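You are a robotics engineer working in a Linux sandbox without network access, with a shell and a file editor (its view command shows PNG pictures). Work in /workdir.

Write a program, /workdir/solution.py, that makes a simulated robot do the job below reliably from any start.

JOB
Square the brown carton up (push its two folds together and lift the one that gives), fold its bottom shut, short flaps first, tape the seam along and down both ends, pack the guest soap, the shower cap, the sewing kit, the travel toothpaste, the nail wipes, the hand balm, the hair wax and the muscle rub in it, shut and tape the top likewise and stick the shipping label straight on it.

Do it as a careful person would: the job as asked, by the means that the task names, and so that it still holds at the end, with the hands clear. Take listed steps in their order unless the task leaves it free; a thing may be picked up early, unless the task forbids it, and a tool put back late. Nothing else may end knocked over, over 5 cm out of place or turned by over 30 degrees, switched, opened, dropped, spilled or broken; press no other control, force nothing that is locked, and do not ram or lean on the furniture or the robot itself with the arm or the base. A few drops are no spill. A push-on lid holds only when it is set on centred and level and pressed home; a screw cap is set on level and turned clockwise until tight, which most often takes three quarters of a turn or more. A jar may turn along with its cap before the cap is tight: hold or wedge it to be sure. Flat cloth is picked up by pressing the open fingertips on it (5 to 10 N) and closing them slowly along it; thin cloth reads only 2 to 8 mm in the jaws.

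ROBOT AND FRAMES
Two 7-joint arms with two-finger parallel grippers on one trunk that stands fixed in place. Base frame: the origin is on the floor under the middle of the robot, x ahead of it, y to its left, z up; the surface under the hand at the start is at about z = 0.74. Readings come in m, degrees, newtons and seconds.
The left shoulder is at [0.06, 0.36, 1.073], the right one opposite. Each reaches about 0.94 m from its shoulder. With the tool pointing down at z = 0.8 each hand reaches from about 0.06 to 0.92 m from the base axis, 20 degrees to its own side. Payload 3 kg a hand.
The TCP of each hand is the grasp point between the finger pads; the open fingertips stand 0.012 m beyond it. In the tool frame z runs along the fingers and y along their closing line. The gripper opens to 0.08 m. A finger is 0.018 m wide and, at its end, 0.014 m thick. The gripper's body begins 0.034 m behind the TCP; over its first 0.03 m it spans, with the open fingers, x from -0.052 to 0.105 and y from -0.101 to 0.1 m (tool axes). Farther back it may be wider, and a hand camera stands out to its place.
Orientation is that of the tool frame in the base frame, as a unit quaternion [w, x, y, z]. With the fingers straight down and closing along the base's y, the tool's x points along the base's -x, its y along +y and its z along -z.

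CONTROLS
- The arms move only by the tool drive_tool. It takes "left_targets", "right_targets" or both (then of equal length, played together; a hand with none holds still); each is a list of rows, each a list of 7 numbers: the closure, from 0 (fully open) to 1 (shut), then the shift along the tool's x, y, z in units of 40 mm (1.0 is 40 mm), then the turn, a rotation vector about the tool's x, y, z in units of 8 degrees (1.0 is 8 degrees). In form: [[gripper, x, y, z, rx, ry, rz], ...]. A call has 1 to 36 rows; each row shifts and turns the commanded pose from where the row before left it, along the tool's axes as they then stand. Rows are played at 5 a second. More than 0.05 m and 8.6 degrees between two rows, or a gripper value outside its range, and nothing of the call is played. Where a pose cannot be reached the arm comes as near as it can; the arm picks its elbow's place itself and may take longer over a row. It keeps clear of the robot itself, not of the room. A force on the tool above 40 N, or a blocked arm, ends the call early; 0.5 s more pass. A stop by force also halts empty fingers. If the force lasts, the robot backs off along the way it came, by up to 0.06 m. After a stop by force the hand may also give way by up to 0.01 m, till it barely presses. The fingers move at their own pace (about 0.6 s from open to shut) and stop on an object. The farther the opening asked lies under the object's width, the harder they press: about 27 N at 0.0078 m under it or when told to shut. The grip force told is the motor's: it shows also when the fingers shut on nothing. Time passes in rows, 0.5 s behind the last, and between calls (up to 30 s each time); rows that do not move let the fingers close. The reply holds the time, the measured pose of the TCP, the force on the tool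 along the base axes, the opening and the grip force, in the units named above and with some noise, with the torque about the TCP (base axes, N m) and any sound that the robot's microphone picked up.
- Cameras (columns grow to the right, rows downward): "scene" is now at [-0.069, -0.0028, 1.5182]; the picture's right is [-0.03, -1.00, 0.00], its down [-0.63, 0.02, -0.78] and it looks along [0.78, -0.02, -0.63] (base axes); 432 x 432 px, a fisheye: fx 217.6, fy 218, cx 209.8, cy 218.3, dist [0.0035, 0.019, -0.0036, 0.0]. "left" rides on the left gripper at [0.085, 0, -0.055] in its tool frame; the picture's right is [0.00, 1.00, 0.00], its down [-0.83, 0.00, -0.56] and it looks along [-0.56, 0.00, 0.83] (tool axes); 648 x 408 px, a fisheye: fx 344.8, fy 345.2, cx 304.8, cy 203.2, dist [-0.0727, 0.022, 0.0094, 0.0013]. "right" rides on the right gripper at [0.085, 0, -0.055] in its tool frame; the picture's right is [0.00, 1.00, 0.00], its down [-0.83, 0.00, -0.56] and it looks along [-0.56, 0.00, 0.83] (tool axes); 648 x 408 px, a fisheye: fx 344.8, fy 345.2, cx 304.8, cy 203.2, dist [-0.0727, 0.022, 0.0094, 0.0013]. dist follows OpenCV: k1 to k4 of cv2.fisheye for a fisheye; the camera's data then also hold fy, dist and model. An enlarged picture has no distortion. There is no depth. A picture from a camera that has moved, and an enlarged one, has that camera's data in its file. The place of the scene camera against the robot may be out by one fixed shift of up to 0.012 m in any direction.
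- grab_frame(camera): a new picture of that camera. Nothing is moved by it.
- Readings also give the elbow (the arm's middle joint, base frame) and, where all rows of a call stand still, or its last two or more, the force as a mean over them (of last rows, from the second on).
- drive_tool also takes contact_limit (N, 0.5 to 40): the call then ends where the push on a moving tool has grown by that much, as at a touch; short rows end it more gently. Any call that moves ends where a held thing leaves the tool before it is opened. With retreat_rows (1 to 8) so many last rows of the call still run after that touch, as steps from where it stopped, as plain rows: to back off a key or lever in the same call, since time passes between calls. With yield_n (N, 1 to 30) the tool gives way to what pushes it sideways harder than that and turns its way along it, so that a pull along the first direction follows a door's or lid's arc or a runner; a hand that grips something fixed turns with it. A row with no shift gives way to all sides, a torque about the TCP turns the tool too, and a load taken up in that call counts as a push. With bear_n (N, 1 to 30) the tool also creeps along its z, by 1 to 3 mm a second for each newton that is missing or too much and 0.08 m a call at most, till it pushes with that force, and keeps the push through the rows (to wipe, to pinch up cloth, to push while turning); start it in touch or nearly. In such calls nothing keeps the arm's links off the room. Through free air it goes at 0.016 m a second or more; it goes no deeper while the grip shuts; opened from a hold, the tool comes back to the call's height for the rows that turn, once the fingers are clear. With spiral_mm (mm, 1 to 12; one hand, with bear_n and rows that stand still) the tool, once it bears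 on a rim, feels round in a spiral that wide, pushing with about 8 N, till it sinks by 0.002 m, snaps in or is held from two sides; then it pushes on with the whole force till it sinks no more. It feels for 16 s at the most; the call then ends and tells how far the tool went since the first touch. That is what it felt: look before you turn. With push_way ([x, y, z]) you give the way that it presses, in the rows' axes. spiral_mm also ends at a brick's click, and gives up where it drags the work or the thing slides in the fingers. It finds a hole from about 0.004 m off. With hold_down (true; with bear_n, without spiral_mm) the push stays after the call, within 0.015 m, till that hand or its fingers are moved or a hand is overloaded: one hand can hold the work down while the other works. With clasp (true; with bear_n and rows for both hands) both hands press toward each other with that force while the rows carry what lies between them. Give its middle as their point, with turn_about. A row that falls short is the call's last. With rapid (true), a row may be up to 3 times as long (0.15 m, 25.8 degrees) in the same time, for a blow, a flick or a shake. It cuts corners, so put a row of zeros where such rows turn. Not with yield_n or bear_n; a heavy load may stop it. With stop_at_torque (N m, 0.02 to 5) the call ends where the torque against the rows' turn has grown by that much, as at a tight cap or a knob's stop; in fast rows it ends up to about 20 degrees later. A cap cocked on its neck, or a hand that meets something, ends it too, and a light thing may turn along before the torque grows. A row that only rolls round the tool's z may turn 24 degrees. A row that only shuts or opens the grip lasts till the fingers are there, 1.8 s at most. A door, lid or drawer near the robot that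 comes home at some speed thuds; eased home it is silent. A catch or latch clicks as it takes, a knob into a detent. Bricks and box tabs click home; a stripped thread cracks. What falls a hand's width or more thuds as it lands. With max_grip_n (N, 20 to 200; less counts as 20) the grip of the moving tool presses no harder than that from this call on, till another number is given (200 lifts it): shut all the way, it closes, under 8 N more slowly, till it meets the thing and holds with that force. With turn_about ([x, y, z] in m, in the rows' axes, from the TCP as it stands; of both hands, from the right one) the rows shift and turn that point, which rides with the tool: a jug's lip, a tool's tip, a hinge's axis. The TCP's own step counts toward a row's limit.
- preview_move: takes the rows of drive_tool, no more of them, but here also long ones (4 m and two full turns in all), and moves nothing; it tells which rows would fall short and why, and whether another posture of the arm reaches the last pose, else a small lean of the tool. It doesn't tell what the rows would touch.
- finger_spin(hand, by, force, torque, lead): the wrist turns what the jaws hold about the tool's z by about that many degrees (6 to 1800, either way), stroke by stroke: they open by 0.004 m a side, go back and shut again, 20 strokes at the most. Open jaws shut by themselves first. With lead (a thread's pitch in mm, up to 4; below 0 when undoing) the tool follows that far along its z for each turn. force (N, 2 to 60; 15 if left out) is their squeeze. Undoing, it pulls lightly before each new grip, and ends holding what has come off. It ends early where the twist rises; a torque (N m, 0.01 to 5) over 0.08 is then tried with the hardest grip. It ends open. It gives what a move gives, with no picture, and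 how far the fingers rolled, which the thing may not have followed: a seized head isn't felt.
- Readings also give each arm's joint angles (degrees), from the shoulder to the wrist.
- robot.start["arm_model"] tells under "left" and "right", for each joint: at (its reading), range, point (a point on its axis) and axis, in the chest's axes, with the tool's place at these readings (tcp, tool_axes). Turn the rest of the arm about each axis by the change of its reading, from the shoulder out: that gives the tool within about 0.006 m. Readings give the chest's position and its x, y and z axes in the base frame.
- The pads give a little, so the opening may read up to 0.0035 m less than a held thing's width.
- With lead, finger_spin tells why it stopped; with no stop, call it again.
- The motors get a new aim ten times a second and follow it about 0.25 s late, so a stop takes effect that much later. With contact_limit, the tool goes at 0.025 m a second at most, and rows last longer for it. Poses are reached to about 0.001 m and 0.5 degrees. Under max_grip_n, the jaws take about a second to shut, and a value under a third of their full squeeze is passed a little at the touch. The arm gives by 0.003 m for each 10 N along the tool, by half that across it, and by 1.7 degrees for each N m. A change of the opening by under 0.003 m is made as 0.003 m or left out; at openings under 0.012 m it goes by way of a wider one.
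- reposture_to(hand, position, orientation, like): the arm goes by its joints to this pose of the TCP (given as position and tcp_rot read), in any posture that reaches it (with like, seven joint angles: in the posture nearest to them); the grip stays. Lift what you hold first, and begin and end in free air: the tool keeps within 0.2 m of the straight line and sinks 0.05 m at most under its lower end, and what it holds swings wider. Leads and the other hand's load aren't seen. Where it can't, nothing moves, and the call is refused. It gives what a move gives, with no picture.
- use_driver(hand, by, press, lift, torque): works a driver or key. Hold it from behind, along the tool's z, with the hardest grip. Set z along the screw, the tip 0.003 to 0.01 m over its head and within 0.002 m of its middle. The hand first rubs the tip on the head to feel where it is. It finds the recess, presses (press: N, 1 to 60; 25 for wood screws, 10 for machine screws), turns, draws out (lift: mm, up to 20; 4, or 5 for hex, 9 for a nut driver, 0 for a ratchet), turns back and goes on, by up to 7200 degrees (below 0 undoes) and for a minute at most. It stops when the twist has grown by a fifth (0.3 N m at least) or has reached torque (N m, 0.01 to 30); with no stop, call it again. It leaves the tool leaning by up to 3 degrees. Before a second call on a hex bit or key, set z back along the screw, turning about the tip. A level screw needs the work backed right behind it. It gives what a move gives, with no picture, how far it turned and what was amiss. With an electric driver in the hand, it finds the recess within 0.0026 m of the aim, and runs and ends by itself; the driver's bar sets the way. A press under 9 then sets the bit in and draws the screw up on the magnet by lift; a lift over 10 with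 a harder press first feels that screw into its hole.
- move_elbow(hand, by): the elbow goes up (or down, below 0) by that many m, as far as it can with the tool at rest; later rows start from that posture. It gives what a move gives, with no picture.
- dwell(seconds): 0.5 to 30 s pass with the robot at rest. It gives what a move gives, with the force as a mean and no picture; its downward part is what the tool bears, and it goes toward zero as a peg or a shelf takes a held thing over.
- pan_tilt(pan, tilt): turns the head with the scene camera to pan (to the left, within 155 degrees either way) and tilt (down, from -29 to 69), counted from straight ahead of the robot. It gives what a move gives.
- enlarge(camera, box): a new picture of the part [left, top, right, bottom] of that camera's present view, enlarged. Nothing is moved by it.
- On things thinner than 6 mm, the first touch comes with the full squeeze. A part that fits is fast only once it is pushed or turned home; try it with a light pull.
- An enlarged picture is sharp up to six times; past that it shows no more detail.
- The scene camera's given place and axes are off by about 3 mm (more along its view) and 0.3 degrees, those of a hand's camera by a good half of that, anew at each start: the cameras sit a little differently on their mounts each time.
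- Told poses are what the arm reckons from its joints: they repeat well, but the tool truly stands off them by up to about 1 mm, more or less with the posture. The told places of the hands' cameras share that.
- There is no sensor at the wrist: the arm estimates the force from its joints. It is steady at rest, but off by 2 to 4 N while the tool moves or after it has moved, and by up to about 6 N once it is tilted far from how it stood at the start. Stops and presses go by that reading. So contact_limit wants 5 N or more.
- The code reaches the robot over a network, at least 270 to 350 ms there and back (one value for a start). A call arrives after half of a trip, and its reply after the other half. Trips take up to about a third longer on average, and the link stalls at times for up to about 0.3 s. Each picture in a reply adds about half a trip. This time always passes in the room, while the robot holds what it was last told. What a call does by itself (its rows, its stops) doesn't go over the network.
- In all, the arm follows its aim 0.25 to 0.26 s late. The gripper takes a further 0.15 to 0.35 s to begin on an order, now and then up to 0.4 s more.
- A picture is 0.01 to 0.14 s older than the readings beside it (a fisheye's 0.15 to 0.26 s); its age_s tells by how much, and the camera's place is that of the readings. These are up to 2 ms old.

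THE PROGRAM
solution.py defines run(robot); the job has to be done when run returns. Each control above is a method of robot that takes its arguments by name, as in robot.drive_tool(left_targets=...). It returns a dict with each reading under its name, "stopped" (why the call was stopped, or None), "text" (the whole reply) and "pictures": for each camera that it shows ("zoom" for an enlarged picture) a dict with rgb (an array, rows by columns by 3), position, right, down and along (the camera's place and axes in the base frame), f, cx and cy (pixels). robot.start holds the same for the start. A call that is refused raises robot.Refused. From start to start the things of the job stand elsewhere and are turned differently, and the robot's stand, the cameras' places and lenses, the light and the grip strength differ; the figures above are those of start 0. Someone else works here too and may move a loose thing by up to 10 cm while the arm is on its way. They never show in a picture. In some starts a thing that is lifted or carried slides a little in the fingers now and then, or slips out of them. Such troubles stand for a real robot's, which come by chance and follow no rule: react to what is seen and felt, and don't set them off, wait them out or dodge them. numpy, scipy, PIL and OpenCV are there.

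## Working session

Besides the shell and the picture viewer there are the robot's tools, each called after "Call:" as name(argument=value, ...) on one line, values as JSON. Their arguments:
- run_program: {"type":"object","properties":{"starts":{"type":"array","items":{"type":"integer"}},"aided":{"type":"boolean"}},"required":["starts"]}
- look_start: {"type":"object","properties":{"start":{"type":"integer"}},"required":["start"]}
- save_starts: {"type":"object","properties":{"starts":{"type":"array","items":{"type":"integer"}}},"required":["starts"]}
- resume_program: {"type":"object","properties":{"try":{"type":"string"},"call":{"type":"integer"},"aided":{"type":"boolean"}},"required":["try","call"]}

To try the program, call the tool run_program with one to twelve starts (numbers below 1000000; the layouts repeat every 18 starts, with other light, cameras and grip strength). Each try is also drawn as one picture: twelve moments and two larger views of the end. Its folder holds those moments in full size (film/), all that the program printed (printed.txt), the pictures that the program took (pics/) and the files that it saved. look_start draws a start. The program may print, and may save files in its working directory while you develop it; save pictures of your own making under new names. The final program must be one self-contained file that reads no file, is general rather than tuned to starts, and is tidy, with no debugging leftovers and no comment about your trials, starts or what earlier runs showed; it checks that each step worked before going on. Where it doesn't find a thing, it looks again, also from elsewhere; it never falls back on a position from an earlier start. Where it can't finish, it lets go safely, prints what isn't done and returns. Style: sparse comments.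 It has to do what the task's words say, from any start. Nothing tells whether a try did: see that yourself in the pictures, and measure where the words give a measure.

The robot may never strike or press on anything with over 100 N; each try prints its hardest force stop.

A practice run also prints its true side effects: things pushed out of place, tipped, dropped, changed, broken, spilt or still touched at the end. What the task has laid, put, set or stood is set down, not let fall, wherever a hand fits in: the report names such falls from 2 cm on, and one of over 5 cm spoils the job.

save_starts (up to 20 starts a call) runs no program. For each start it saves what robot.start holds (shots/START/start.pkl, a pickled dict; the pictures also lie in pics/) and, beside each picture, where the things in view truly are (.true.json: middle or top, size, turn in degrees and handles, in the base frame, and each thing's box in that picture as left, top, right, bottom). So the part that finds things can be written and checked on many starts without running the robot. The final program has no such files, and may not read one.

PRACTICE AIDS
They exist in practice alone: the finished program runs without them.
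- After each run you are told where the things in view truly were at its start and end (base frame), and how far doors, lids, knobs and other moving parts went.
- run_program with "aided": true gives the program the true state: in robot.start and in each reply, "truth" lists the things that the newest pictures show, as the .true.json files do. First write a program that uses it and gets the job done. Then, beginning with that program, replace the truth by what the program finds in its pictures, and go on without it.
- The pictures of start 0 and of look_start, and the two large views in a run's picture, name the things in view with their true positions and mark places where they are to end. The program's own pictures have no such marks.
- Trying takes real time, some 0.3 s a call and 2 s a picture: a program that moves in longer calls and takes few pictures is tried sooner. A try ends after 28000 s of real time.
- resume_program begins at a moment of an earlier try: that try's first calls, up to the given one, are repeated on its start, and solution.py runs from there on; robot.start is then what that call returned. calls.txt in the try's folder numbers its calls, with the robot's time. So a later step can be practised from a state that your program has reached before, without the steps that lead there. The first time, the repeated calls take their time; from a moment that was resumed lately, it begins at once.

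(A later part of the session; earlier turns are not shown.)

```bash
cd /workdir; cat dev/e24.py
```

```text
A, B, TH = 0.22, 0.15, 0.0035
ROLLER = shift(0.1415, -0.0505, 0.029)
GRIP = tool([-0.042, -0.0175, 0.032], 0, 0)
def gun_at(point, travel, phi):
    t = np.array([np.cos(np.radians(travel)), np.sin(np.radians(travel)), 0]); c, s = np.cos(np.radians(phi)), np.sin(np.radians(phi))
    T = shift(point); T[:3, 0] = -c * UP - s * t; T[:3, 1] = -c * t + s * UP; T[:3, 2] = np.cross(T[:3, 0], T[:3, 1])
    return T @ inverse(ROLLER) @ GRIP
def run(robot):
    try: job(robot)
    except SystemExit: pass
def job(robot):
    r = Spy(robot); a = Arms(r)
    def drag(x, z): return tool([x, 0.035 + 0.09, z], 90), tool([x, 0.035 - 0.2, z], -90)
    a.go(*drag(.705, .775), open_left=.06, open_right=.06)
    a.go(*drag(.705, .7615), speed=.03, rest=1)
    a.go(*drag(.645, .7615), speed=.08, rest=1)
    a.go(*drag(.645, .78))
    C = shift(0.645, 0.036, 0.74)
    yl = 0.11; yr = -0.26
    L = lambda y, z, lean=10: C @ tool([0, y, z], 90, -lean) @ shift(-0.009, 0, -TIP)
    R = lambda y, z, lean=8: C @ tool([0, y, z], -90, lean) @ shift(-0.009, 0, -TIP)
    a.go(L(yl + .006, .03), R(yr - .006, .03), open_left=0.06, open_right=0.06)
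    a.go(L(yl + .006, .0035), R(yr - .006, .002), speed=.03, rest=1)
    a.go(L(yl - .016, .0035), R(yr + .016, .002), speed=.03, rest=2)
    def arc(t, sq=0.002):
        u = np.radians(t); s = -0.002 * np.clip(t - 35, 0, 40); lean = max(10, t - 31)
        return L(yl + s - sq + .002 + TH * np.sin(u) * (t > 30), np.interp(t, (15, 35), (.0005, .003)) + .018 * np.sin(np.radians(lean)), lean), R(s - 0.11 - 0.15 * np.cos(u) + sq, 0.15 * np.sin(u) - .004, 8 * np.clip((40 - t) / 30, 0, 1))
    def follow(ps, **k): a.go([p[0] for p in ps], [p[1] for p in ps], **k)
    follow([arc(t, q) for t, q in ((6, .016), (10, .014), (15, .010), (20, .007), (30, .004), (35, .003))], speed=.03, rest=2); snap(a, (0.62, 0, .80))
    def arc2(t, wall=None, s=.010, gap=0.):
        wall = np.interp(t, (35, 50, 60, 90, 120, 150), (35, 48, 52, 65, 82, 100)) if wall is None else wall
        way = lambda d: np.array([-np.cos(np.radians(d)), np.sin(np.radians(d))])
        foot = np.array([-0.11 + np.interp(t, (35, 90, 150), (0, -.02, .0)), TH])
        out = way(wall + 90) * (TH + gap)
        l = foot - A * way(wall - t) + s * way(wall) + out
        lean = 0.4 * max(0, t - 70)
        rr = foot + B * way(wall) - out - .007 * way(max(wall, 90 - lean))
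        return L(l[0], l[1], max(10, wall - 28)), R(rr[0], rr[1], -lean)
    for lo, hi, n in ((35, 35, 1), (40, 60, 5), (65, 90, 6), (95, 120, 6), (125, 137, 3)):
        follow([arc2(t) for t in np.linspace(lo, hi, n)], speed=.06, rest=2)
    follow([arc2(t) for t in np.linspace(130, 120, 2)] + [arc2(t, w) for t, w in ((110, 90), (100, 90), (90, 82))], speed=.06); snap(a, (0.62, 0, .80))
    a.go(shift(0, .03, .02) @ a.aim['left'], shift(0, -.03, .02) @ a.aim['right']); snap(a, (0.62, 0, .80))
    c = r.truth['brown carton']; th = r.truth['brown carton left wall']['now']
    # centre of the lying tube
    F = shift(c['centre'][0], c['centre'][1], .74) @ turn('z', c['yaw'] + 90) @ shift(0, -.075 * np.cos(np.radians(th)), TH + .075)
    def clasp(F, gap, roll0=-30, lean=80, up=.012):
        G = F @ shift(0, 0, up) @ turn('y', roll0)
        return [G @ tool([0, s * (A / 2 + TH + gap), 0], 90 * s, -lean) @ shift(-0.009, 0, -TIP) for s in (1, -1)]
    hi = clasp(shift(0, 0, .03) @ F, .04)
    a.go(*hi, open_left=.04, open_right=.04)
    a.go(*clasp(F, .012), speed=.1); snap(a, (0.62, 0, .82))
    a.go(*clasp(F, -.004), speed=.03, rest=2); snap(a, (0.62, 0, .82))
    Z = lambda z, t: shift(F[0, 3] + .02 * t / 90, F[1, 3], .74 + z) @ turn('z', (c['yaw'] + 90) * (1 - t / 90)) @ turn('y', t)
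    a.go(*clasp(F, -.007), speed=.03, rest=2)
    for z, t in ((.12, 0), (.16, 15), (.16, 24), (.16, 28), (.16, 40), (.16, 60), (.14, 90)):
        a.go(*clasp(Z(z, t), -.007), speed=.08, spin=20, rest=1); snap(a, (0.62, 0, .85))
    a.go(*clasp(Z(.127, 90), -.007), speed=.02, rest=2); snap(a, (0.62, 0, .85))
    a.go(*clasp(Z(.127, 90), .04), speed=.1, rest=2); snap(a, (0.62, 0, .85))
    c = r.truth['brown carton inside']['centre'] if 'centre' in r.truth['brown carton inside'] else r.truth['brown carton inside']['top']
    U = shift(c[0], c[1], .866)
    def short(t, gap=0., rr=.035):
        u = np.radians(t); o = TH / 2 + gap
        y = A / 2 + TH / 2 - rr * np.sin(u) + o * np.cos(u) + .053 - .013 * np.clip((t - 80) / 20, 0, 1) * 0
        return [U @ tool([0, s * y, .047 + rr * np.cos(u) + o * np.sin(u) + TIP]) for s in (1, -1)]
    a.go(*[shift(0, 0, .06) @ p for p in short(0, .03)], open_left=.08, open_right=.08)
    a.go(*short(0, .015)); snap(a, (0.66, 0, .9))
    for top in (45, 90, 120):
        follow([short(t) for t in np.linspace(0, top, 7)], speed=.05, rest=2); snap(a, (0.66, 0, .9))
        follow([short(t) for t in np.linspace(top, 0, 7)] + [short(0, .015)], speed=.08); snap(a, (0.66, 0, .9))
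    follow([short(t) for t in np.linspace(50, 150, 9)], speed=.05, rest=2); snap(a, (0.66, 0, .9))
    follow([short(t) for t in np.linspace(150, 60, 7)] + [[shift(0, s * .03, .09) @ p for s, p in zip((1, -1), short(60))]], speed=.08); snap(a, (0.66, 0, .9))
    pinch = lambda U, up: U @ tool([-B / 2 - TH / 2, 0, .126 - .015 + up], 90)
    a.go(pinch(U, .05), tool([.55, -.3, 1.05]), open_left=.04)
    a.go(pinch(U, 0), speed=.08); a.go(open_left=0, rest=4)
    V = lambda t: shift(-.022 * t / 90, 0, .002) @ U @ turn('z', -t)
    a.go([pinch(V(t), 0) for t in np.linspace(0, 90, 7)], spin=30); U = shift(0, 0, -.002) @ V(90)
    a.go(pinch(U, 0), speed=.02); a.go(open_left=.04, rest=3); a.go(pinch(U, .05)); snap(a, (0.66, 0, .9))
    W = U @ turn('z', 90)
    def long(t, gap=0., rr=.05, lean=30):
        u = np.radians(t); o = TH / 2 + gap; lean = np.interp(t, (0, 90), (45, 30))
        y = B / 2 + TH / 2 - rr * np.sin(u) + o * np.cos(u); z = .051 + rr * np.cos(u) + o * np.sin(u)
        # pivot on the middle of the fingertip, lifted off by its half width
        lift = .009 * abs(np.cos(u + np.radians(lean)))
        return [W @ tool([0, s * (y + lift * np.cos(u)), z + lift * np.sin(u)], -90 * s, lean) @ shift(0, 0, -TIP) for s in (1, -1)]
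    a.go(*[shift(0, 0, .06) @ p for p in long(0, .04)], open_left=.06, open_right=.06)
    a.go(*long(0, .012))
    follow([long(t) for t in np.linspace(0, 90, 10)], speed=.05, rest=1)
    follow([long(t) for t in np.linspace(80, 30, 5)] + [[shift(0, s * .03, .05) @ p for s, p in zip((1, -1), long(30))]], speed=.08); snap(a, (0.66, 0, .9))
    W = shift(U[0, 3], U[1, 3], .866); TOP = .0528; END = .1135; RR = .012
    r.say(W[:3, 3], r.truth.get('tape gun'))
    G = shift(0.720, -0.339, 0.74) @ turn('z', 3); H = G @ GRIP
    hold = lambda z: W @ tool([-.08, 0, TOP + z], 0, 20) @ shift(0.009, 0, -TIP)
    go0 = a.go
    def go(*p, **k):
        if go0(*p, **k): snap(a, (0.64, 0, .9)); a.look('left'); a.look('right'); raise SystemExit
    a.go = go
    side = lambda z: W @ tool([0, .05, TOP + z], -90, 40) @ shift(0.009, 0, -TIP)
    a.go(hold(.08), shift(0, 0, .12) @ H, open_left=.07, open_right=.05)
    a.go(hold(.035), H, speed=.08, rest=1)
    a.go(hold(.015), speed=.05, open_left=.058)
    a.go(hold(-.003), speed=.03, rest=2, open_left=.05); snap(a, (0.64, 0, .9))
    a.go(open_right=0, rest=3)
    a.go(right=shift(0, 0, .25) @ H, speed=.12)
    Q = lambda x, z, phi: W @ gun_at([x, 0, z], 180, phi)
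    def see(): snap(a, (0.66, 0, .94), 50); a.look('left')
    a.go(right=shift(0, -.15, 0) @ Q(END + .025, TOP + .05, 0))
    a.go(right=[Q(END + .025, TOP + .05, 0), Q(END + .025, TOP - .065, 0)], speed=.1)
    a.go(right=Q(END + RR + .004, TOP - .065, 0), speed=.05)
    a.go(right=Q(END + RR - .007, TOP - .065, 0), speed=.02, rest=3)
    a.go(right=Q(END + RR - .007, TOP, 0), speed=.03, rest=3)
    a.go(right=[Q(END + RR - .007, TOP + RR, 0), Q(END - .002, TOP + RR + .001, 0)], speed=.03, rest=3); see()
    a.go(right=[Q(END - .008, TOP + RR + .001, 0), Q(END - .015, TOP + RR - .004, 0)], speed=.03, rest=3)
    a.go(right=Q(END - .04, TOP + RR - .004, 0), speed=.03, rest=3); see()
    a.go([hold(.02), side(.02)]); a.go(side(-.003), speed=.03, rest=2); see()
    a.go(right=Q(0, TOP + RR - .004, 5), speed=.04, rest=3); see()
    a.go(right=Q(-END + .015, TOP + RR - .004, 10), speed=.04, rest=3); see()
    a.go(right=[Q(-END + .015 - .015 * k, TOP + RR - .004, 10 + 50 * k) for k in np.linspace(0, 1, 6)], speed=.08, spin=20, rest=3); see()
    a.go(right=[Q(-END - (RR - .002) * np.sin(u), TOP + (RR - .004) * np.cos(u), 60) for u in np.radians([0, 30, 60, 90])], speed=.03, rest=3)
    a.go(right=[Q(-END - RR + .005, TOP - .015, 60), Q(-END - RR + .005, TOP - .07, 60)], speed=.03, rest=3); see()
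    for d, h, phi in ((.005, -.07, 60), (.005, -.04, 55), (0, -.04, 45), (-.002, -.04, 40)):
        a.go(right=Q(-END - RR - d, TOP + h, phi), speed=.04, spin=15, rest=2)
    a.go(right=shift(-.04, 0, .02) @ a.aim['right'])
    a.go(right=[shift(0, -.14, .05) @ a.aim['right'], shift(-.03, 0, .2) @ H, shift(0, 0, .03) @ H], left=side(.04))
    a.go(right=shift(0, 0, .001) @ H, speed=.03, rest=2); a.go(open_right=.06, rest=2); a.go(right=shift(0, 0, .15) @ H); snap(a, (0.64, 0, .85))
    def centre():
        c = r.truth['brown carton']['centre']; return np.array([c[0], c[1] - .0768, c[2]])
    def clasp2(G, gap, lean=80):
        return [G @ tool([0, s * (B / 2 + TH + gap), 0], 90 * s, -lean) @ shift(-0.009, 0, -TIP) for s in (1, -1)]
    def quarter(C, grip, end):
        a.go(*clasp2(shift(0, 0, .05) @ C @ grip, .05), open_left=.04, open_right=.04)
        a.go(*clasp2(C @ grip, .012), speed=.1)
        a.go(*clasp2(C @ grip, -.007), speed=.03, rest=2); snap(a, (0.64, 0, .85))
        at = lambda t, z: shift(C[0, 3], C[1, 3], z) @ turn('y', t) @ grip
        follow([clasp2(at(t, z), -.007) for t, z in ((0, C[2, 3] + .02), (15, .92), (45, .925), (75, .92), (90, end + .015))], speed=.08, spin=25, rest=1); snap(a, (0.64, 0, .85))
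        a.go(*clasp2(at(90, end), -.007), speed=.02, rest=2)
        a.go(*clasp2(at(90, end), .03), speed=.08); snap(a, (0.64, 0, .85))
    c = centre()
    quarter(shift(c), shift(0, 0, .015) @ turn('y', -55), .74 + END + .0005)
    quarter(shift(c[0], c[1], .74 + END), shift(-.04, 0, 0) @ turn('y', -90), .74 + TOP + .001)
    a.go(tool([.55, .3, 1.05]), tool([.55, -.3, 1.05])); snap(a, (0.64, 0, .85))
    U = shift(.65, .0065, .7928) @ turn('z', -1)
    def ends(t, side, gap=0., rr=.035):
        u = np.radians(t); o = side * (TH / 2 + gap)
        x = A / 2 + TH / 2 - rr * np.sin(u) + o * np.cos(u) + (.053 if side > 0 else np.interp(t, (-110, -80), (.040, .040)))
        return [U @ turn('z', -90) @ tool([0, s * x, .047 + rr * np.cos(u) + o * np.sin(u) + TIP], 0) for s in (1, -1)]
    def sides(t, side, gap=0., rr=.045, lean=0):
        u = np.radians(t); o = side * (TH / 2 + gap + .009 * abs(np.cos(u + np.radians(lean))))
        y = B / 2 + TH / 2 - rr * np.sin(u) + o * np.cos(u); z = .051 + rr * np.cos(u) + o * np.sin(u)
        return [U @ tool([0, s * y, z], -90 * s, lean) @ shift(0, 0, -TIP) for s in (1, -1)]
    up = lambda ps, h: [shift(0, 0, h) @ p for p in ps]
    sn = lambda: snap(a, (0.64, 0, .85))
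    def yaw(U, hand, s, by, h0):
        P = lambda t, up: U @ turn('z', t) @ tool([0, s * (B / 2 + TH / 2), .111 + up], h0)
        k = lambda p, **o: a.go(**{hand: p}, **o); w = 'open_' + hand
        k(P(0, .05), **{w: .04}); k(P(0, 0), speed=.08); a.go(**{w: 0}, rest=3)
        k([P(t, .001) for t in np.linspace(0, by, 7)], spin=30); k(P(by, 0), speed=.02); a.go(**{w: .04}, rest=2); k(P(by, .06))
        return U @ turn('z', by)
    def long_in(t, lean, gap=0., rr=.05):
        # t<0: finger's side on the flap's edge
        u = np.radians(t); l = np.radians(lean)
        if t >= -lean: return sides(t, 1, gap, rr, lean)
    def push(t, s, gap=0.):
        lean = 30; u = np.radians(t); l = np.radians(lean)
        if t > -lean: return sides(t, 1, gap, .05, lean)[0 if s > 0 else 1]
        y = B / 2 + TH / 2 - .075 * np.sin(u) + TH / 2 + gap; z = .051 + .075 * np.cos(u)
        return U @ tool([0, s * y, z], -90 * s, lean) @ shift(0.009, 0, .025 - TIP)
    def short2(t, gap=0., rr=.04):
        u = np.radians(t); o = TH / 2 + gap
        x = A / 2 + TH / 2 - rr * np.sin(u) + o * np.cos(u); z = .047 + rr * np.cos(u) + o * np.sin(u)
        return [U @ tool([-x - .053, 0, z], 90, -20) @ shift(0, 0, -TIP), U @ tool([x + .013, 0, z], -90, -20) @ shift(0, 0, -TIP)]
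    a.go(*up(sides(0, -1, .016, .045, 15), .06), open_left=.06, open_right=.06); a.go(*sides(0, -1, .016, .045, 15), speed=.1); sn()
    for top in (-90, -125, -145):
        follow([sides(t, -1, .01 * (t > -10), .045, 15) for t in np.linspace(0 if top == -90 else -40, top, 9)], speed=.06, rest=2); sn()
        follow([sides(t, -1, 0, .045, 15) for t in np.linspace(top, -30, 7)], speed=.1); sn()
    a.go(*up(sides(-30, -1, .0, .045, 15), .08))
    def short3(t, gap=0., rr=.05):
        u = np.radians(t); out = []
        for s, w, off in ((-1, .013, .0465), (1, .026, 0)):
            o = TH / 2 + gap + w / 2 * abs(np.cos(u)) + .003 * np.sin(u)
            x = A / 2 + TH / 2 - rr * np.sin(u) + o * np.cos(u); z = .047 + rr * np.cos(u) + o * np.sin(u)
            out.append(U @ tool([s * (x + off), 0, z], -90 * s, -20) @ shift(0, 0, -TIP))
        return out
    def edge(t, s, gap, lean=20):
        u = np.radians(t); rr = .075 + gap
        return U @ tool([0, s * (B / 2 + TH / 2 - rr * np.sin(u)), .051 + rr * np.cos(u) + TH / 2 * np.sin(u)], -90 * s, lean) @ shift(0, 0, -TIP)
    a.go(*[shift(0, s * .05, .07) @ p for s, p in zip((1, -1), short3(0, .012))], open_left=.08, open_right=0)
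    a.go(*up(short3(0, .012), .06)); a.go(*short3(0, .012), speed=.1)
    follow([short3(t) for t in np.linspace(0, 127, 9)], speed=.06, rest=2); sn()
    follow([short3(t) for t in np.linspace(127, 40, 7)], speed=.1); a.go(*up(short3(40), .07)); sn()
    U = shift(.654, .0062, .7928) @ turn('z', -1)
    def shove(t, s, gap=0., lean=45, x=0.):
        u, l = np.radians(t), np.radians(lean)
        d, n = np.array([-np.sin(u), np.cos(u)]), np.array([np.cos(u), np.sin(u)])
        f, g = np.array([-np.sin(l), -np.cos(l)]), np.array([-np.cos(l), np.sin(l)])
        h = np.array([B / 2 + TH / 2, .051]) + n * (TH / 2)
        p = h + .075 * d + .015 * f - (.009 + gap) * g if t < -lean else h + np.interp(t, (-lean, 20), (.06, .048)) * d + n * (.009 * abs(n @ g) + gap)
        return U @ tool([x, s * p[0], p[1]], -90 * s, lean) @ shift(0, 0, -TIP)
    body = lambda z: U @ tool([0, .042, .0488 + z], -90, -5) @ shift(0, 0, .034)
    a.go(shift(0, .12, 0) @ a.aim['left'], shift(0, -.12, 0) @ a.aim['right'])
    a.go(shift(0, .08, 0) @ body(.14), shift(0, -.03, .08) @ shove(-78, -1, .02, x=.06), open_left=0, open_right=.05)
    a.go(body(.12))
    a.go(body(.05), shove(-78, -1, .02, x=.06), speed=.1); sn()
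    a.go([body(.01), body(-.006)], speed=.04, rest=2); sn()
    a.go(right=[shove(t, -1, x=.06) for t in np.linspace(-78, 62, 13)], speed=.08, rest=2); sn()
    a.go(body(.1), speed=.08); sn()
    U = shift(.6545, .008, .7928) @ turn('z', -1)
    a.go(shift(0, .03, .1) @ shove(-78, 1, .02), [shove(t, -1, x=.06) for t in (70, 80, 88)], speed=.1, rest=1, open_left=.05); sn()
    a.go(shove(-78, 1, .02), shove(90, -1, -.003, x=.06), speed=.1, rest=2); sn()
    a.go([shove(t, 1) for t in np.linspace(-78, 80, 14)], speed=.08, rest=2); sn()
    a.go([shove(t, 1) for t in np.linspace(70, -20, 6)] + [shift(0, .02, .05) @ shove(-20, 1)], speed=.1); sn()
    def straddle(t, gap=0., w=.05):
        u = np.radians(t); rr = .048
        y = B / 2 + TH / 2 - rr * np.sin(u) + (TH / 2 + gap) * np.cos(u); z = .051 + rr * np.cos(u) + (TH / 2 + gap) * np.sin(u)
        return U @ tool([-.08, y - w / 2, z], 0, 20) @ shift(0.009, 0, -TIP)
    a.go(shift(0, 0, .05) @ straddle(0, .012), open_left=.058); a.go(straddle(0, .012), speed=.1); sn()
    a.go([straddle(t, 0, .058) for t in np.linspace(0, 80, 7)], speed=.06, rest=2); sn()
    a.go(straddle(90, -.003, .058), speed=.03, rest=2); sn()
    W = U; g = r.truth['red tape gun']; r.say(g)
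    H = shift(g['centre'][0], g['centre'][1], .74) @ turn('z', g['yaw']) @ GRIP
    a.go(right=shift(0, -.08, .08) @ a.aim['right']); sn()
    a.go(right=shift(0, 0, .12) @ H); a.go(right=H, speed=.08, rest=1); a.go(open_right=0, rest=3)
    a.go(right=shift(0, 0, .18) @ H, speed=.12)
    def see(): snap(a, (0.64, 0, .87), 50); a.look('left')
    a.go(right=shift(0, -.15, 0) @ Q(END + .025, TOP + .05, 0))
    a.go(right=[Q(END + .025, TOP + .05, 0), Q(END + .025, TOP - .065, 0)], speed=.1)
    a.go(right=Q(END + RR + .004, TOP - .065, 0), speed=.05)
    a.go(right=Q(END + RR - .007, TOP - .065, 0), speed=.02, rest=3)
    a.go(right=Q(END + RR - .007, TOP, 0), speed=.03, rest=3)
    a.go(right=[Q(END + RR - .007, TOP + RR, 0), Q(END - .002, TOP + RR + .001, 0)], speed=.03, rest=3); see()
    a.go(right=[Q(END - .008, TOP + RR + .001, 0), Q(END - .015, TOP + RR - .004, 0)], speed=.03, rest=3)
    a.go(right=Q(END - .04, TOP + RR - .004, 0), speed=.03, rest=3); see()
    a.go([hold(.02), side(.02)]); a.go(side(-.001), speed=.03, rest=2); see()
    a.go(right=Q(0, TOP + RR - .004, 5), speed=.04, rest=3); see()
    a.go(right=Q(-END + .015, TOP + RR - .004, 10), speed=.04, rest=3); see()
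    a.go(right=[Q(-END + .015 - .015 * k, TOP + RR - .004, 10 + 50 * k) for k in np.linspace(0, 1, 6)], speed=.08, spin=20, rest=3); see()
    a.go(right=[Q(-END - (RR - .002) * np.sin(u), TOP + (RR - .004) * np.cos(u), 60) for u in np.radians([0, 30, 60, 90])], speed=.03, rest=3)
    a.go(right=[Q(-END - RR + .005, TOP - .015, 60), Q(-END - RR + .005, TOP - .07, 60)], speed=.03, rest=3); see()
    for d, h, phi in ((.005, -.07, 60), (.005, -.04, 55), (0, -.04, 45), (-.002, -.04, 40)):
        a.go(right=Q(-END - RR - d, TOP + h, phi), speed=.04, spin=15, rest=2)
    a.go(right=shift(-.04, 0, .02) @ a.aim['right'])
    a.go(right=[shift(0, -.14, .08) @ a.aim['right'], shift(-.03, 0, .2) @ H, shift(0, 0, .03) @ H], left=side(.04))
    a.go(right=shift(0, 0, .001) @ H, speed=.03, rest=2); a.go(open_right=.06, rest=2); a.go(right=shift(0, 0, .15) @ H); see()
    Lb = shift(.795, -.455, .815)
    pinch = lambda back, b=34: Lb @ tool([-.0285, 0, 0], 0, 90 - b, 90) @ shift(0, 0, -.0175 - back)
    def repo(hand, T, like):
        x, y, z, w = Rotation.from_matrix(T[:3, :3]).as_quat()
        a.now = r.reposture_to(hand=hand, position=T[:3, 3].tolist(), orientation=[w, x, y, z], like=like); a.aim[hand] = T
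    def lab(half=25): snap(a, a.aim['right'][:3, 3] + [.03, 0, -.02], half); a.look('right'); r.say(r.fresh.get('shipping label'))
    a.go(tool([.55, .35, 1.0]), open_right=.05)
    repo('right', shift(0, 0, .1) @ pinch(.05), [-30, 45, 15, 100, 135, 20, -65]); lab(30)
    a.go(right=pinch(.04), speed=.1); a.go(right=pinch(0), speed=.04); lab()
    a.go(open_right=0, rest=4); lab()
    a.go(right=[shift(-.01, 0, .02) @ pinch(0), shift(-.03, 0, .12) @ pinch(0)], speed=.05); lab()
    Wl = shift(.654, .013, .8456) @ turn('z', 1) @ shift(0, -.036, 0)
    lay = lambda b, x, h: Wl @ tool([x, 0, h], 0, 90 - b, 90)
    repo('right', tool([.6, -.25, 1.02], 170), [10, 10, 10, 115, 0, 55, -150])
    repo('right', lay(35, -.011, .14), [40, 35, -5, 115, -114, 32, -117])
    a.go(left=tool([.66, .14, .885], -90, 55))
    def lab2(): a.look('left'); a.look('right'); r.say(r.fresh.get('shipping label'))
    lab2()
    for b, x, h in ((35, -.011, .085), (35, -.014, .072), (42, -.026, .056), (50, -.035, .038), (58, -.038, .022)):
        a.go(right=lay(b, x, h), speed=.04, spin=15); lab2()
    pin = lambda z: Wl @ tool([.0725, .028, z], -90, 45) @ shift(0.009, 0, -TIP)
    a.go(shift(0, .1, 0) @ pin(.05), open_left=.052); a.go(pin(.012), speed=.1); a.go(pin(-.002), speed=.03, rest=2); lab()
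    a.go(open_right=.012, rest=3)
    for x, h in ((-.044, .021), (-.05, .021), (-.056, .021), (-.064, .022), (-.08, .025)):
        a.go(right=lay(58, x, h), speed=.02, rest=2); a.look('right'); r.say(r.fresh.get('shipping label'))
    a.go(right=lay(58, -.1, .08)); a.go(pin(.05)); lab()
```

```bash
cd /workdir; cat dev/e17.py; diff dev/e17.py dev/e19.py
```

```text
A, B, TH = 0.22, 0.15, 0.0035
ROLLER = shift(0.1415, -0.0505, 0.029)
GRIP = tool([-0.042, -0.0175, 0.032], 0, 0)
def gun_at(point, travel, phi):
    t = np.array([np.cos(np.radians(travel)), np.sin(np.radians(travel)), 0]); c, s = np.cos(np.radians(phi)), np.sin(np.radians(phi))
    T = shift(point); T[:3, 0] = -c * UP - s * t; T[:3, 1] = -c * t + s * UP; T[:3, 2] = np.cross(T[:3, 0], T[:3, 1])
    return T @ inverse(ROLLER) @ GRIP
def run(robot):
    try: job(robot)
    except SystemExit: pass
def job(robot):
    r = Spy(robot); a = Arms(r)
    def drag(x, z): return tool([x, 0.035 + 0.09, z], 90), tool([x, 0.035 - 0.2, z], -90)
    a.go(*drag(.705, .775), open_left=.06, open_right=.06)
    a.go(*drag(.705, .7615), speed=.03, rest=1)
    a.go(*drag(.645, .7615), speed=.08, rest=1)
    a.go(*drag(.645, .78))
    C = shift(0.645, 0.036, 0.74)
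    yl = 0.11; yr = -0.26
    L = lambda y, z, lean=10: C @ tool([0, y, z], 90, -lean) @ shift(-0.009, 0, -TIP)
    R = lambda y, z, lean=8: C @ tool([0, y, z], -90, lean) @ shift(-0.009, 0, -TIP)
    a.go(L(yl + .006, .03), R(yr - .006, .03), open_left=0.06, open_right=0.06)
    a.go(L(yl + .006, .0035), R(yr - .006, .002), speed=.03, rest=1)
    a.go(L(yl - .016, .0035), R(yr + .016, .002), speed=.03, rest=2)
    def arc(t, sq=0.002):
        u = np.radians(t); s = -0.002 * np.clip(t - 35, 0, 40); lean = max(10, t - 31)
        return L(yl + s - sq + .002 + TH * np.sin(u) * (t > 30), np.interp(t, (15, 35), (.0005, .003)) + .018 * np.sin(np.radians(lean)), lean), R(s - 0.11 - 0.15 * np.cos(u) + sq, 0.15 * np.sin(u) - .004, 8 * np.clip((40 - t) / 30, 0, 1))
    def follow(ps, **k): a.go([p[0] for p in ps], [p[1] for p in ps], **k)
    follow([arc(t, q) for t, q in ((6, .016), (10, .014), (15, .010), (20, .007), (30, .004), (35, .003))], speed=.03, rest=2); snap(a, (0.62, 0, .80))
    def arc2(t, wall=None, s=.010, gap=0.):
        wall = np.interp(t, (35, 50, 60, 90, 120, 150), (35, 48, 52, 65, 82, 100)) if wall is None else wall
        way = lambda d: np.array([-np.cos(np.radians(d)), np.sin(np.radians(d))])
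        foot = np.array([-0.11 + np.interp(t, (35, 90, 150), (0, -.02, .0)), TH])
        out = way(wall + 90) * (TH + gap)
        l = foot - A * way(wall - t) + s * way(wall) + out
        lean = 0.4 * max(0, t - 70)
        rr = foot + B * way(wall) - out - .007 * way(max(wall, 90 - lean))
        return L(l[0], l[1], max(10, wall - 28)), R(rr[0], rr[1], -lean)
    for lo, hi, n in ((35, 35, 1), (40, 60, 5), (65, 90, 6), (95, 120, 6), (125, 137, 3)):
        follow([arc2(t) for t in np.linspace(lo, hi, n)], speed=.06, rest=2)
    follow([arc2(t) for t in np.linspace(130, 120, 2)] + [arc2(t, w) for t, w in ((110, 90), (100, 90), (90, 82))], speed=.06); snap(a, (0.62, 0, .80))
    a.go(shift(0, .03, .02) @ a.aim['left'], shift(0, -.03, .02) @ a.aim['right']); snap(a, (0.62, 0, .80))
    c = r.truth['brown carton']; th = r.truth['brown carton left wall']['now']
    # centre of the lying tube
    F = shift(c['centre'][0], c['centre'][1], .74) @ turn('z', c['yaw'] + 90) @ shift(0, -.075 * np.cos(np.radians(th)), TH + .075)
    def clasp(F, gap, roll0=-30, lean=80, up=.012):
        G = F @ shift(0, 0, up) @ turn('y', roll0)
        return [G @ tool([0, s * (A / 2 + TH + gap), 0], 90 * s, -lean) @ shift(-0.009, 0, -TIP) for s in (1, -1)]
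    hi = clasp(shift(0, 0, .03) @ F, .04)
    a.go(*hi, open_left=.04, open_right=.04)
    a.go(*clasp(F, .012), speed=.1); snap(a, (0.62, 0, .82))
    a.go(*clasp(F, -.004), speed=.03, rest=2); snap(a, (0.62, 0, .82))
    Z = lambda z, t: shift(F[0, 3] + .02 * t / 90, F[1, 3], .74 + z) @ turn('z', (c['yaw'] + 90) * (1 - t / 90)) @ turn('y', t)
    a.go(*clasp(F, -.007), speed=.03, rest=2)
    for z, t in ((.12, 0), (.16, 15), (.16, 24), (.16, 28), (.16, 40), (.16, 60), (.14, 90)):
        a.go(*clasp(Z(z, t), -.007), speed=.08, spin=20, rest=1); snap(a, (0.62, 0, .85))
    a.go(*clasp(Z(.127, 90), -.007), speed=.02, rest=2); snap(a, (0.62, 0, .85))
    a.go(*clasp(Z(.127, 90), .04), speed=.1, rest=2); snap(a, (0.62, 0, .85))
    c = r.truth['brown carton inside']['centre'] if 'centre' in r.truth['brown carton inside'] else r.truth['brown carton inside']['top']
    U = shift(c[0], c[1], .866)
    def short(t, gap=0., rr=.035):
        u = np.radians(t); o = TH / 2 + gap
        y = A / 2 + TH / 2 - rr * np.sin(u) + o * np.cos(u) + .053 - .013 * np.clip((t - 80) / 20, 0, 1) * 0
        return [U @ tool([0, s * y, .047 + rr * np.cos(u) + o * np.sin(u) + TIP]) for s in (1, -1)]
    a.go(*[shift(0, 0, .06) @ p for p in short(0, .03)], open_left=.08, open_right=.08)
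    a.go(*short(0, .015)); snap(a, (0.66, 0, .9))
    for top in (45, 90, 120):
        follow([short(t) for t in np.linspace(0, top, 7)], speed=.05, rest=2); snap(a, (0.66, 0, .9))
        follow([short(t) for t in np.linspace(top, 0, 7)] + [short(0, .015)], speed=.08); snap(a, (0.66, 0, .9))
    follow([short(t) for t in np.linspace(50, 150, 9)], speed=.05, rest=2); snap(a, (0.66, 0, .9))
    follow([short(t) for t in np.linspace(150, 60, 7)] + [[shift(0, s * .03, .09) @ p for s, p in zip((1, -1), short(60))]], speed=.08); snap(a, (0.66, 0, .9))
    pinch = lambda U, up: U @ tool([-B / 2 - TH / 2, 0, .126 - .015 + up], 90)
    a.go(pinch(U, .05), tool([.55, -.3, 1.05]), open_left=.04)
    a.go(pinch(U, 0), speed=.08); a.go(open_left=0, rest=4)
    V = lambda t: shift(-.022 * t / 90, 0, .002) @ U @ turn('z', -t)
    a.go([pinch(V(t), 0) for t in np.linspace(0, 90, 7)], spin=30); U = shift(0, 0, -.002) @ V(90)
    a.go(pinch(U, 0), speed=.02); a.go(open_left=.04, rest=3); a.go(pinch(U, .05)); snap(a, (0.66, 0, .9))
    W = U @ turn('z', 90)
    def long(t, gap=0., rr=.05, lean=30):
        u = np.radians(t); o = TH / 2 + gap; lean = np.interp(t, (0, 90), (45, 30))
        y = B / 2 + TH / 2 - rr * np.sin(u) + o * np.cos(u); z = .051 + rr * np.cos(u) + o * np.sin(u)
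        # pivot on the middle of the fingertip, lifted off by its half width
        lift = .009 * abs(np.cos(u + np.radians(lean)))
        return [W @ tool([0, s * (y + lift * np.cos(u)), z + lift * np.sin(u)], -90 * s, lean) @ shift(0, 0, -TIP) for s in (1, -1)]
    a.go(*[shift(0, 0, .06) @ p for p in long(0, .04)], open_left=.06, open_right=.06)
    a.go(*long(0, .012))
    follow([long(t) for t in np.linspace(0, 90, 10)], speed=.05, rest=1)
    follow([long(t) for t in np.linspace(80, 30, 5)] + [[shift(0, s * .03, .05) @ p for s, p in zip((1, -1), long(30))]], speed=.08); snap(a, (0.66, 0, .9))
    W = shift(U[0, 3], U[1, 3], .866); TOP = .0528; END = .1135; RR = .012
    r.say(W[:3, 3], r.truth.get('tape gun'))
    G = shift(0.720, -0.339, 0.74) @ turn('z', 3); H = G @ GRIP
    hold = lambda z: W @ tool([-.08, 0, TOP + z], 0, 20) @ shift(0.009, 0, -TIP)
    go0 = a.go
    def go(*p, **k):
        if go0(*p, **k): snap(a, (0.64, 0, .9)); a.look('left'); a.look('right'); raise SystemExit
    a.go = go
    side = lambda z: W @ tool([0, .05, TOP + z], -90, 40) @ shift(0.009, 0, -TIP)
    a.go(hold(.08), shift(0, 0, .12) @ H, open_left=.07, open_right=.05)
    a.go(hold(.035), H, speed=.08, rest=1)
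    a.go(hold(.015), speed=.05, open_left=.058)
    a.go(hold(-.003), speed=.03, rest=2, open_left=.05); snap(a, (0.64, 0, .9))
    a.go(open_right=0, rest=3)
    a.go(right=shift(0, 0, .25) @ H, speed=.12)
    Q = lambda x, z, phi: W @ gun_at([x, 0, z], 180, phi)
    def see(): snap(a, (0.66, 0, .94), 50); a.look('left')
    a.go(right=shift(0, -.15, 0) @ Q(END + .04, TOP + .05, 0))
    a.go(right=[Q(END + .04, TOP + .05, 0), Q(END + .04, TOP - .065, 0)], speed=.1)
    a.go(right=Q(END + RR + .004, TOP - .065, 0), speed=.05)
    a.go(right=Q(END + RR - .007, TOP - .065, 0), speed=.02, rest=3)
    a.go(right=Q(END + RR - .007, TOP, 0), speed=.03, rest=3)
    a.go(right=[Q(END + RR - .007, TOP + RR, 0), Q(END - .002, TOP + RR + .001, 0)], speed=.03, rest=3); see()
    a.go(right=[Q(END - .008, TOP + RR + .001, 0), Q(END - .015, TOP + RR - .004, 0)], speed=.03, rest=3)
    a.go(right=Q(END - .04, TOP + RR - .004, 0), speed=.03, rest=3); see()
    a.go([hold(.02), side(.02)]); a.go(side(-.003), speed=.03, rest=2); see()
    a.go(right=Q(0, TOP + RR - .004, 5), speed=.04, rest=3); see()
    a.go(right=Q(-END + .015, TOP + RR - .004, 10), speed=.04, rest=3); see()
    a.go(right=[Q(-END + .015 - .015 * k, TOP + RR - .004, 10 + 50 * k) for k in np.linspace(0, 1, 6)], speed=.08, spin=20, rest=3); see()
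    a.go(right=[Q(-END - (RR - .002) * np.sin(u), TOP + (RR - .004) * np.cos(u), 60) for u in np.radians([0, 30, 60, 90])], speed=.03, rest=3)
    a.go(right=[Q(-END - RR + .005, TOP - .015, 60), Q(-END - RR + .005, TOP - .07, 60)], speed=.03, rest=3); see()
    for d, h, phi in ((.005, -.07, 60), (.005, -.04, 55), (0, -.04, 45), (-.002, -.04, 40)):
        a.go(right=Q(-END - RR - d, TOP + h, phi), speed=.04, spin=15, rest=2)
    a.go(right=shift(-.04, 0, .02) @ a.aim['right'])
    a.go(right=[shift(0, -.14, .05) @ a.aim['right'], shift(-.03, 0, .2) @ H, shift(0, 0, .03) @ H], left=side(.04))
    a.go(right=shift(0, 0, .001) @ H, speed=.03, rest=2); a.go(open_right=.06, rest=2); a.go(right=shift(0, 0, .15) @ H); snap(a, (0.64, 0, .85))
    def centre():
        c = r.truth['brown carton']['centre']; return np.array([c[0], c[1] - .0768, c[2]])
    def clasp2(G, gap, lean=80):
        return [G @ tool([0, s * (B / 2 + TH + gap), 0], 90 * s, -lean) @ shift(-0.009, 0, -TIP) for s in (1, -1)]
    def quarter(C, grip, end):
        a.go(*clasp2(shift(0, 0, .05) @ C @ grip, .05), open_left=.04, open_right=.04)
        a.go(*clasp2(C @ grip, .012), speed=.1)
        a.go(*clasp2(C @ grip, -.007), speed=.03, rest=2); snap(a, (0.64, 0, .85))
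        at = lambda t, z: shift(C[0, 3], C[1, 3], z) @ turn('y', t) @ grip
        follow([clasp2(at(t, z), -.007) for t, z in ((0, C[2, 3] + .02), (15, .92), (45, .925), (75, .92), (90, end + .015))], speed=.08, spin=25, rest=1); snap(a, (0.64, 0, .85))
        a.go(*clasp2(at(90, end), -.007), speed=.02, rest=2)
        a.go(*clasp2(at(90, end), .03), speed=.08); snap(a, (0.64, 0, .85))
    c = centre()
    quarter(shift(c), shift(0, 0, .015) @ turn('y', -55), .74 + END + .0005)
    quarter(shift(c[0], c[1], .74 + END), shift(-.04, 0, 0) @ turn('y', -90), .74 + TOP + .001)
    a.go(tool([.55, .3, 1.05]), tool([.55, -.3, 1.05])); snap(a, (0.64, 0, .85))
    U = shift(.65, .0065, .7928) @ turn('z', -1)
    def ends(t, side, gap=0., rr=.035):
        u = np.radians(t); o = side * (TH / 2 + gap)
        x = A / 2 + TH / 2 - rr * np.sin(u) + o * np.cos(u) + (.053 if side > 0 else np.interp(t, (-110, -80), (.040, .040)))
        return [U @ turn('z', -90) @ tool([0, s * x, .047 + rr * np.cos(u) + o * np.sin(u) + TIP], 0) for s in (1, -1)]
    def sides(t, side, gap=0., rr=.045, lean=0):
        u = np.radians(t); o = side * (TH / 2 + gap + .009 * abs(np.cos(u + np.radians(lean))))
        y = B / 2 + TH / 2 - rr * np.sin(u) + o * np.cos(u); z = .051 + rr * np.cos(u) + o * np.sin(u)
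        return [U @ tool([0, s * y, z], -90 * s, lean) @ shift(0, 0, -TIP) for s in (1, -1)]
    up = lambda ps, h: [shift(0, 0, h) @ p for p in ps]
    sn = lambda: snap(a, (0.64, 0, .85))
    def yaw(U, hand, s, by, h0):
        P = lambda t, up: U @ turn('z', t) @ tool([0, s * (B / 2 + TH / 2), .111 + up], h0)
        k = lambda p, **o: a.go(**{hand: p}, **o); w = 'open_' + hand
        k(P(0, .05), **{w: .04}); k(P(0, 0), speed=.08); a.go(**{w: 0}, rest=3)
        k([P(t, .001) for t in np.linspace(0, by, 7)], spin=30); k(P(by, 0), speed=.02); a.go(**{w: .04}, rest=2); k(P(by, .06))
        return U @ turn('z', by)
    def long_in(t, lean, gap=0., rr=.05):
        # t<0: finger's side on the flap's edge
        u = np.radians(t); l = np.radians(lean)
        if t >= -lean: return sides(t, 1, gap, rr, lean)
    def push(t, s, gap=0.):
        lean = 30; u = np.radians(t); l = np.radians(lean)
        if t > -lean: return sides(t, 1, gap, .05, lean)[0 if s > 0 else 1]
        y = B / 2 + TH / 2 - .075 * np.sin(u) + TH / 2 + gap; z = .051 + .075 * np.cos(u)
        return U @ tool([0, s * y, z], -90 * s, lean) @ shift(0.009, 0, .025 - TIP)
    def short2(t, gap=0., rr=.04):
        u = np.radians(t); o = TH / 2 + gap
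        x = A / 2 + TH / 2 - rr * np.sin(u) + o * np.cos(u); z = .047 + rr * np.cos(u) + o * np.sin(u)
        return [U @ tool([-x - .053, 0, z], 90, -20) @ shift(0, 0, -TIP), U @ tool([x + .013, 0, z], -90, -20) @ shift(0, 0, -TIP)]
    a.go(*up(sides(0, -1, .016, .045, 15), .06), open_left=.06, open_right=.06); a.go(*sides(0, -1, .016, .045, 15), speed=.1); sn()
    for top in (-90, -125, -145):
        follow([sides(t, -1, .01 * (t > -10), .045, 15) for t in np.linspace(0 if top == -90 else -40, top, 9)], speed=.06, rest=2); sn()
        follow([sides(t, -1, 0, .045, 15) for t in np.linspace(top, -30, 7)], speed=.1); sn()
    a.go(*up(sides(-30, -1, .0, .045, 15), .08))
    def short3(t, gap=0., rr=.05):
        u = np.radians(t); out = []
        for s, w, off in ((-1, .013, .0465), (1, .026, 0)):
            o = TH / 2 + gap + w / 2 * abs(np.cos(u)) + .003 * np.sin(u)
            x = A / 2 + TH / 2 - rr * np.sin(u) + o * np.cos(u); z = .047 + rr * np.cos(u) + o * np.sin(u)
            out.append(U @ tool([s * (x + off), 0, z], -90 * s, -20) @ shift(0, 0, -TIP))
        return out
    def edge(t, s, gap, lean=20):
        u = np.radians(t); rr = .075 + gap
        return U @ tool([0, s * (B / 2 + TH / 2 - rr * np.sin(u)), .051 + rr * np.cos(u) + TH / 2 * np.sin(u)], -90 * s, lean) @ shift(0, 0, -TIP)
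    a.go(*[shift(0, s * .05, .07) @ p for s, p in zip((1, -1), short3(0, .012))], open_left=.08, open_right=0)
    a.go(*up(short3(0, .012), .06)); a.go(*short3(0, .012), speed=.1)
    follow([short3(t) for t in np.linspace(0, 127, 9)], speed=.06, rest=2); sn()
    follow([short3(t) for t in np.linspace(127, 40, 7)], speed=.1); a.go(*up(short3(40), .07)); sn()
    a.go(*[shift(0, s * .02, .08) @ push(-78, s, .02) for s in (1, -1)], open_left=.06, open_right=.06)
    a.go(*[push(-78, s, .015) for s in (1, -1)], speed=.1)
    follow([[push(t, s) for s in (1, -1)] for t in np.linspace(-78, 3, 10)], speed=.06, rest=2); sn()
    follow([[push(t, s) for s in (1, -1)] for t in np.linspace(0, -60, 5)], speed=.1, rest=1); sn()
106,107c106,107
<     a.go(right=shift(0, -.15, 0) @ Q(END + .04, TOP + .05, 0))
<     a.go(right=[Q(END + .04, TOP + .05, 0), Q(END + .04, TOP - .065, 0)], speed=.1)
---
>     a.go(right=shift(0, -.15, 0) @ Q(END + .025, TOP + .05, 0))
>     a.go(right=[Q(END + .025, TOP + .05, 0), Q(END + .025, TOP - .065, 0)], speed=.1)
190,193c190,242
<     a.go(*[shift(0, s * .02, .08) @ push(-78, s, .02) for s in (1, -1)], open_left=.06, open_right=.06)
<     a.go(*[push(-78, s, .015) for s in (1, -1)], speed=.1)
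<     follow([[push(t, s) for s in (1, -1)] for t in np.linspace(-78, 3, 10)], speed=.06, rest=2); sn()
<     follow([[push(t, s) for s in (1, -1)] for t in np.linspace(0, -60, 5)], speed=.1, rest=1); sn()
---
>     U = shift(.654, .0062, .7928) @ turn('z', -1)
>     def shove(t, s, gap=0., lean=45, x=0.):
>         u, l = np.radians(t), np.radians(lean)
>         d, n = np.array([-np.sin(u), np.cos(u)]), np.array([np.cos(u), np.sin(u)])
>         f, g = np.array([-np.sin(l), -np.cos(l)]), np.array([-np.cos(l), np.sin(l)])
>         h = np.array([B / 2 + TH / 2, .051]) + n * (TH / 2)
>         p = h + .075 * d + .015 * f - (.009 + gap) * g if t < -lean else h + np.interp(t, (-lean, 20), (.06, .048)) * d + n * (.009 * abs(n @ g) + gap)
>         return U @ tool([x, s * p[0], p[1]], -90 * s, lean) @ shift(0, 0, -TIP)
>     body = lambda z: U @ tool([0, .042, .0488 + z], -90, -5) @ shift(0, 0, .034)
>     a.go(shift(0, .12, 0) @ a.aim['left'], shift(0, -.12, 0) @ a.aim['right'])
>     a.go(shift(0, .08, 0) @ body(.14), shift(0, -.03, .08) @ shove(-78, -1, .02, x=.06), open_left=0, open_right=.05)
>     a.go(body(.12))
>     a.go(body(.05), shove(-78, -1, .02, x=.06), speed=.1); sn()
>     a.go([body(.01), body(-.006)], speed=.04, rest=2); sn()
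>     a.go(right=[shove(t, -1, x=.06) for t in np.linspace(-78, 62, 13)], speed=.08, rest=2); sn()
>     a.go(body(.1), speed=.08); sn()
>     U = shift(.6545, .008, .7928) @ turn('z', -1)
>     a.go(shift(0, .03, .1) @ shove(-78, 1, .02), [shove(t, -1, x=.06) for t in (70, 80, 88)], speed=.1, rest=1, open_left=.05); sn()
>     a.go(shove(-78, 1, .02), shove(90, -1, -.003, x=.06), speed=.1, rest=2); sn()
>     a.go([shove(t, 1) for t in np.linspace(-78, 80, 14)], speed=.08, rest=2); sn()
>     a.go([shove(t, 1) for t in np.linspace(70, -20, 6)] + [shift(0, .02, .05) @ shove(-20, 1)], speed=.1); sn()
>     def straddle(t, gap=0., w=.05):
>         u = np.radians(t); rr = .048
>         y = B / 2 + TH / 2 - rr * np.sin(u) + (TH / 2 + gap) * np.cos(u); z = .051 + rr * np.cos(u) + (TH / 2 + gap) * np.sin(u)
>         return U @ tool([-.08, y - w / 2, z], 0, 20) @ shift(0.009, 0, -TIP)
>     a.go(shift(0, 0, .05) @ straddle(0, .012), open_left=.058); a.go(straddle(0, .012), speed=.1); sn()
>     a.go([straddle(t, 0, .058) for t in np.linspace(0, 80, 7)], speed=.06, rest=2); sn()
>     a.go(straddle(90, -.003, .058), speed=.03, rest=2); sn()
>     W = U; g = r.truth['red tape gun']; r.say(g)
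>     H = shift(g['centre'][0], g['centre'][1], .74) @ turn('z', g['yaw']) @ GRIP
>     a.go(right=shift(0, -.08, .08) @ a.aim['right']); sn()
>     a.go(right=shift(0, 0, .12) @ H); a.go(right=H, speed=.08, rest=1); a.go(open_right=0, rest=3)
>     a.go(right=shift(0, 0, .18) @ H, speed=.12)
>     def see(): snap(a, (0.64, 0, .87), 50); a.look('left')
>     a.go(right=shift(0, -.15, 0) @ Q(END + .025, TOP + .05, 0))
>     a.go(right=[Q(END + .025, TOP + .05, 0), Q(END + .025, TOP - .065, 0)], speed=.1)
>     a.go(right=Q(END + RR + .004, TOP - .065, 0), speed=.05)
>     a.go(right=Q(END + RR - .007, TOP - .065, 0), speed=.02, rest=3)
>     a.go(right=Q(END + RR - .007, TOP, 0), speed=.03, rest=3)
>     a.go(right=[Q(END + RR - .007, TOP + RR, 0), Q(END - .002, TOP + RR + .001, 0)], speed=.03, rest=3); see()
>     a.go(right=[Q(END - .008, TOP + RR + .001, 0), Q(END - .015, TOP + RR - .004, 0)], speed=.03, rest=3)
>     a.go(right=Q(END - .04, TOP + RR - .004, 0), speed=.03, rest=3); see()
>     a.go([hold(.02), side(.02)]); a.go(side(-.001), speed=.03, rest=2); see()
>     a.go(right=Q(0, TOP + RR - .004, 5), speed=.04, rest=3); see()
>     a.go(right=Q(-END + .015, TOP + RR - .004, 10), speed=.04, rest=3); see()
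>     a.go(right=[Q(-END + .015 - .015 * k, TOP + RR - .004, 10 + 50 * k) for k in np.linspace(0, 1, 6)], speed=.08, spin=20, rest=3); see()
>     a.go(right=[Q(-END - (RR - .002) * np.sin(u), TOP + (RR - .004) * np.cos(u), 60) for u in np.radians([0, 30, 60, 90])], speed=.03, rest=3)
>     a.go(right=[Q(-END - RR + .005, TOP - .015, 60), Q(-END - RR + .005, TOP - .07, 60)], speed=.03, rest=3); see()
>     for d, h, phi in ((.005, -.07, 60), (.005, -.04, 55), (0, -.04, 45), (-.002, -.04, 40)):
>         a.go(right=Q(-END - RR - d, TOP + h, phi), speed=.04, spin=15, rest=2)
>     a.go(right=shift(-.04, 0, .02) @ a.aim['right'])
>     a.go(right=[shift(0, -.14, .08) @ a.aim['right'], shift(-.03, 0, .2) @ H, shift(0, 0, .03) @ H], left=side(.04))
>     a.go(right=shift(0, 0, .001) @ H, speed=.03, rest=2); a.go(open_right=.06, rest=2); a.go(right=shift(0, 0, .15) @ H); see()
```

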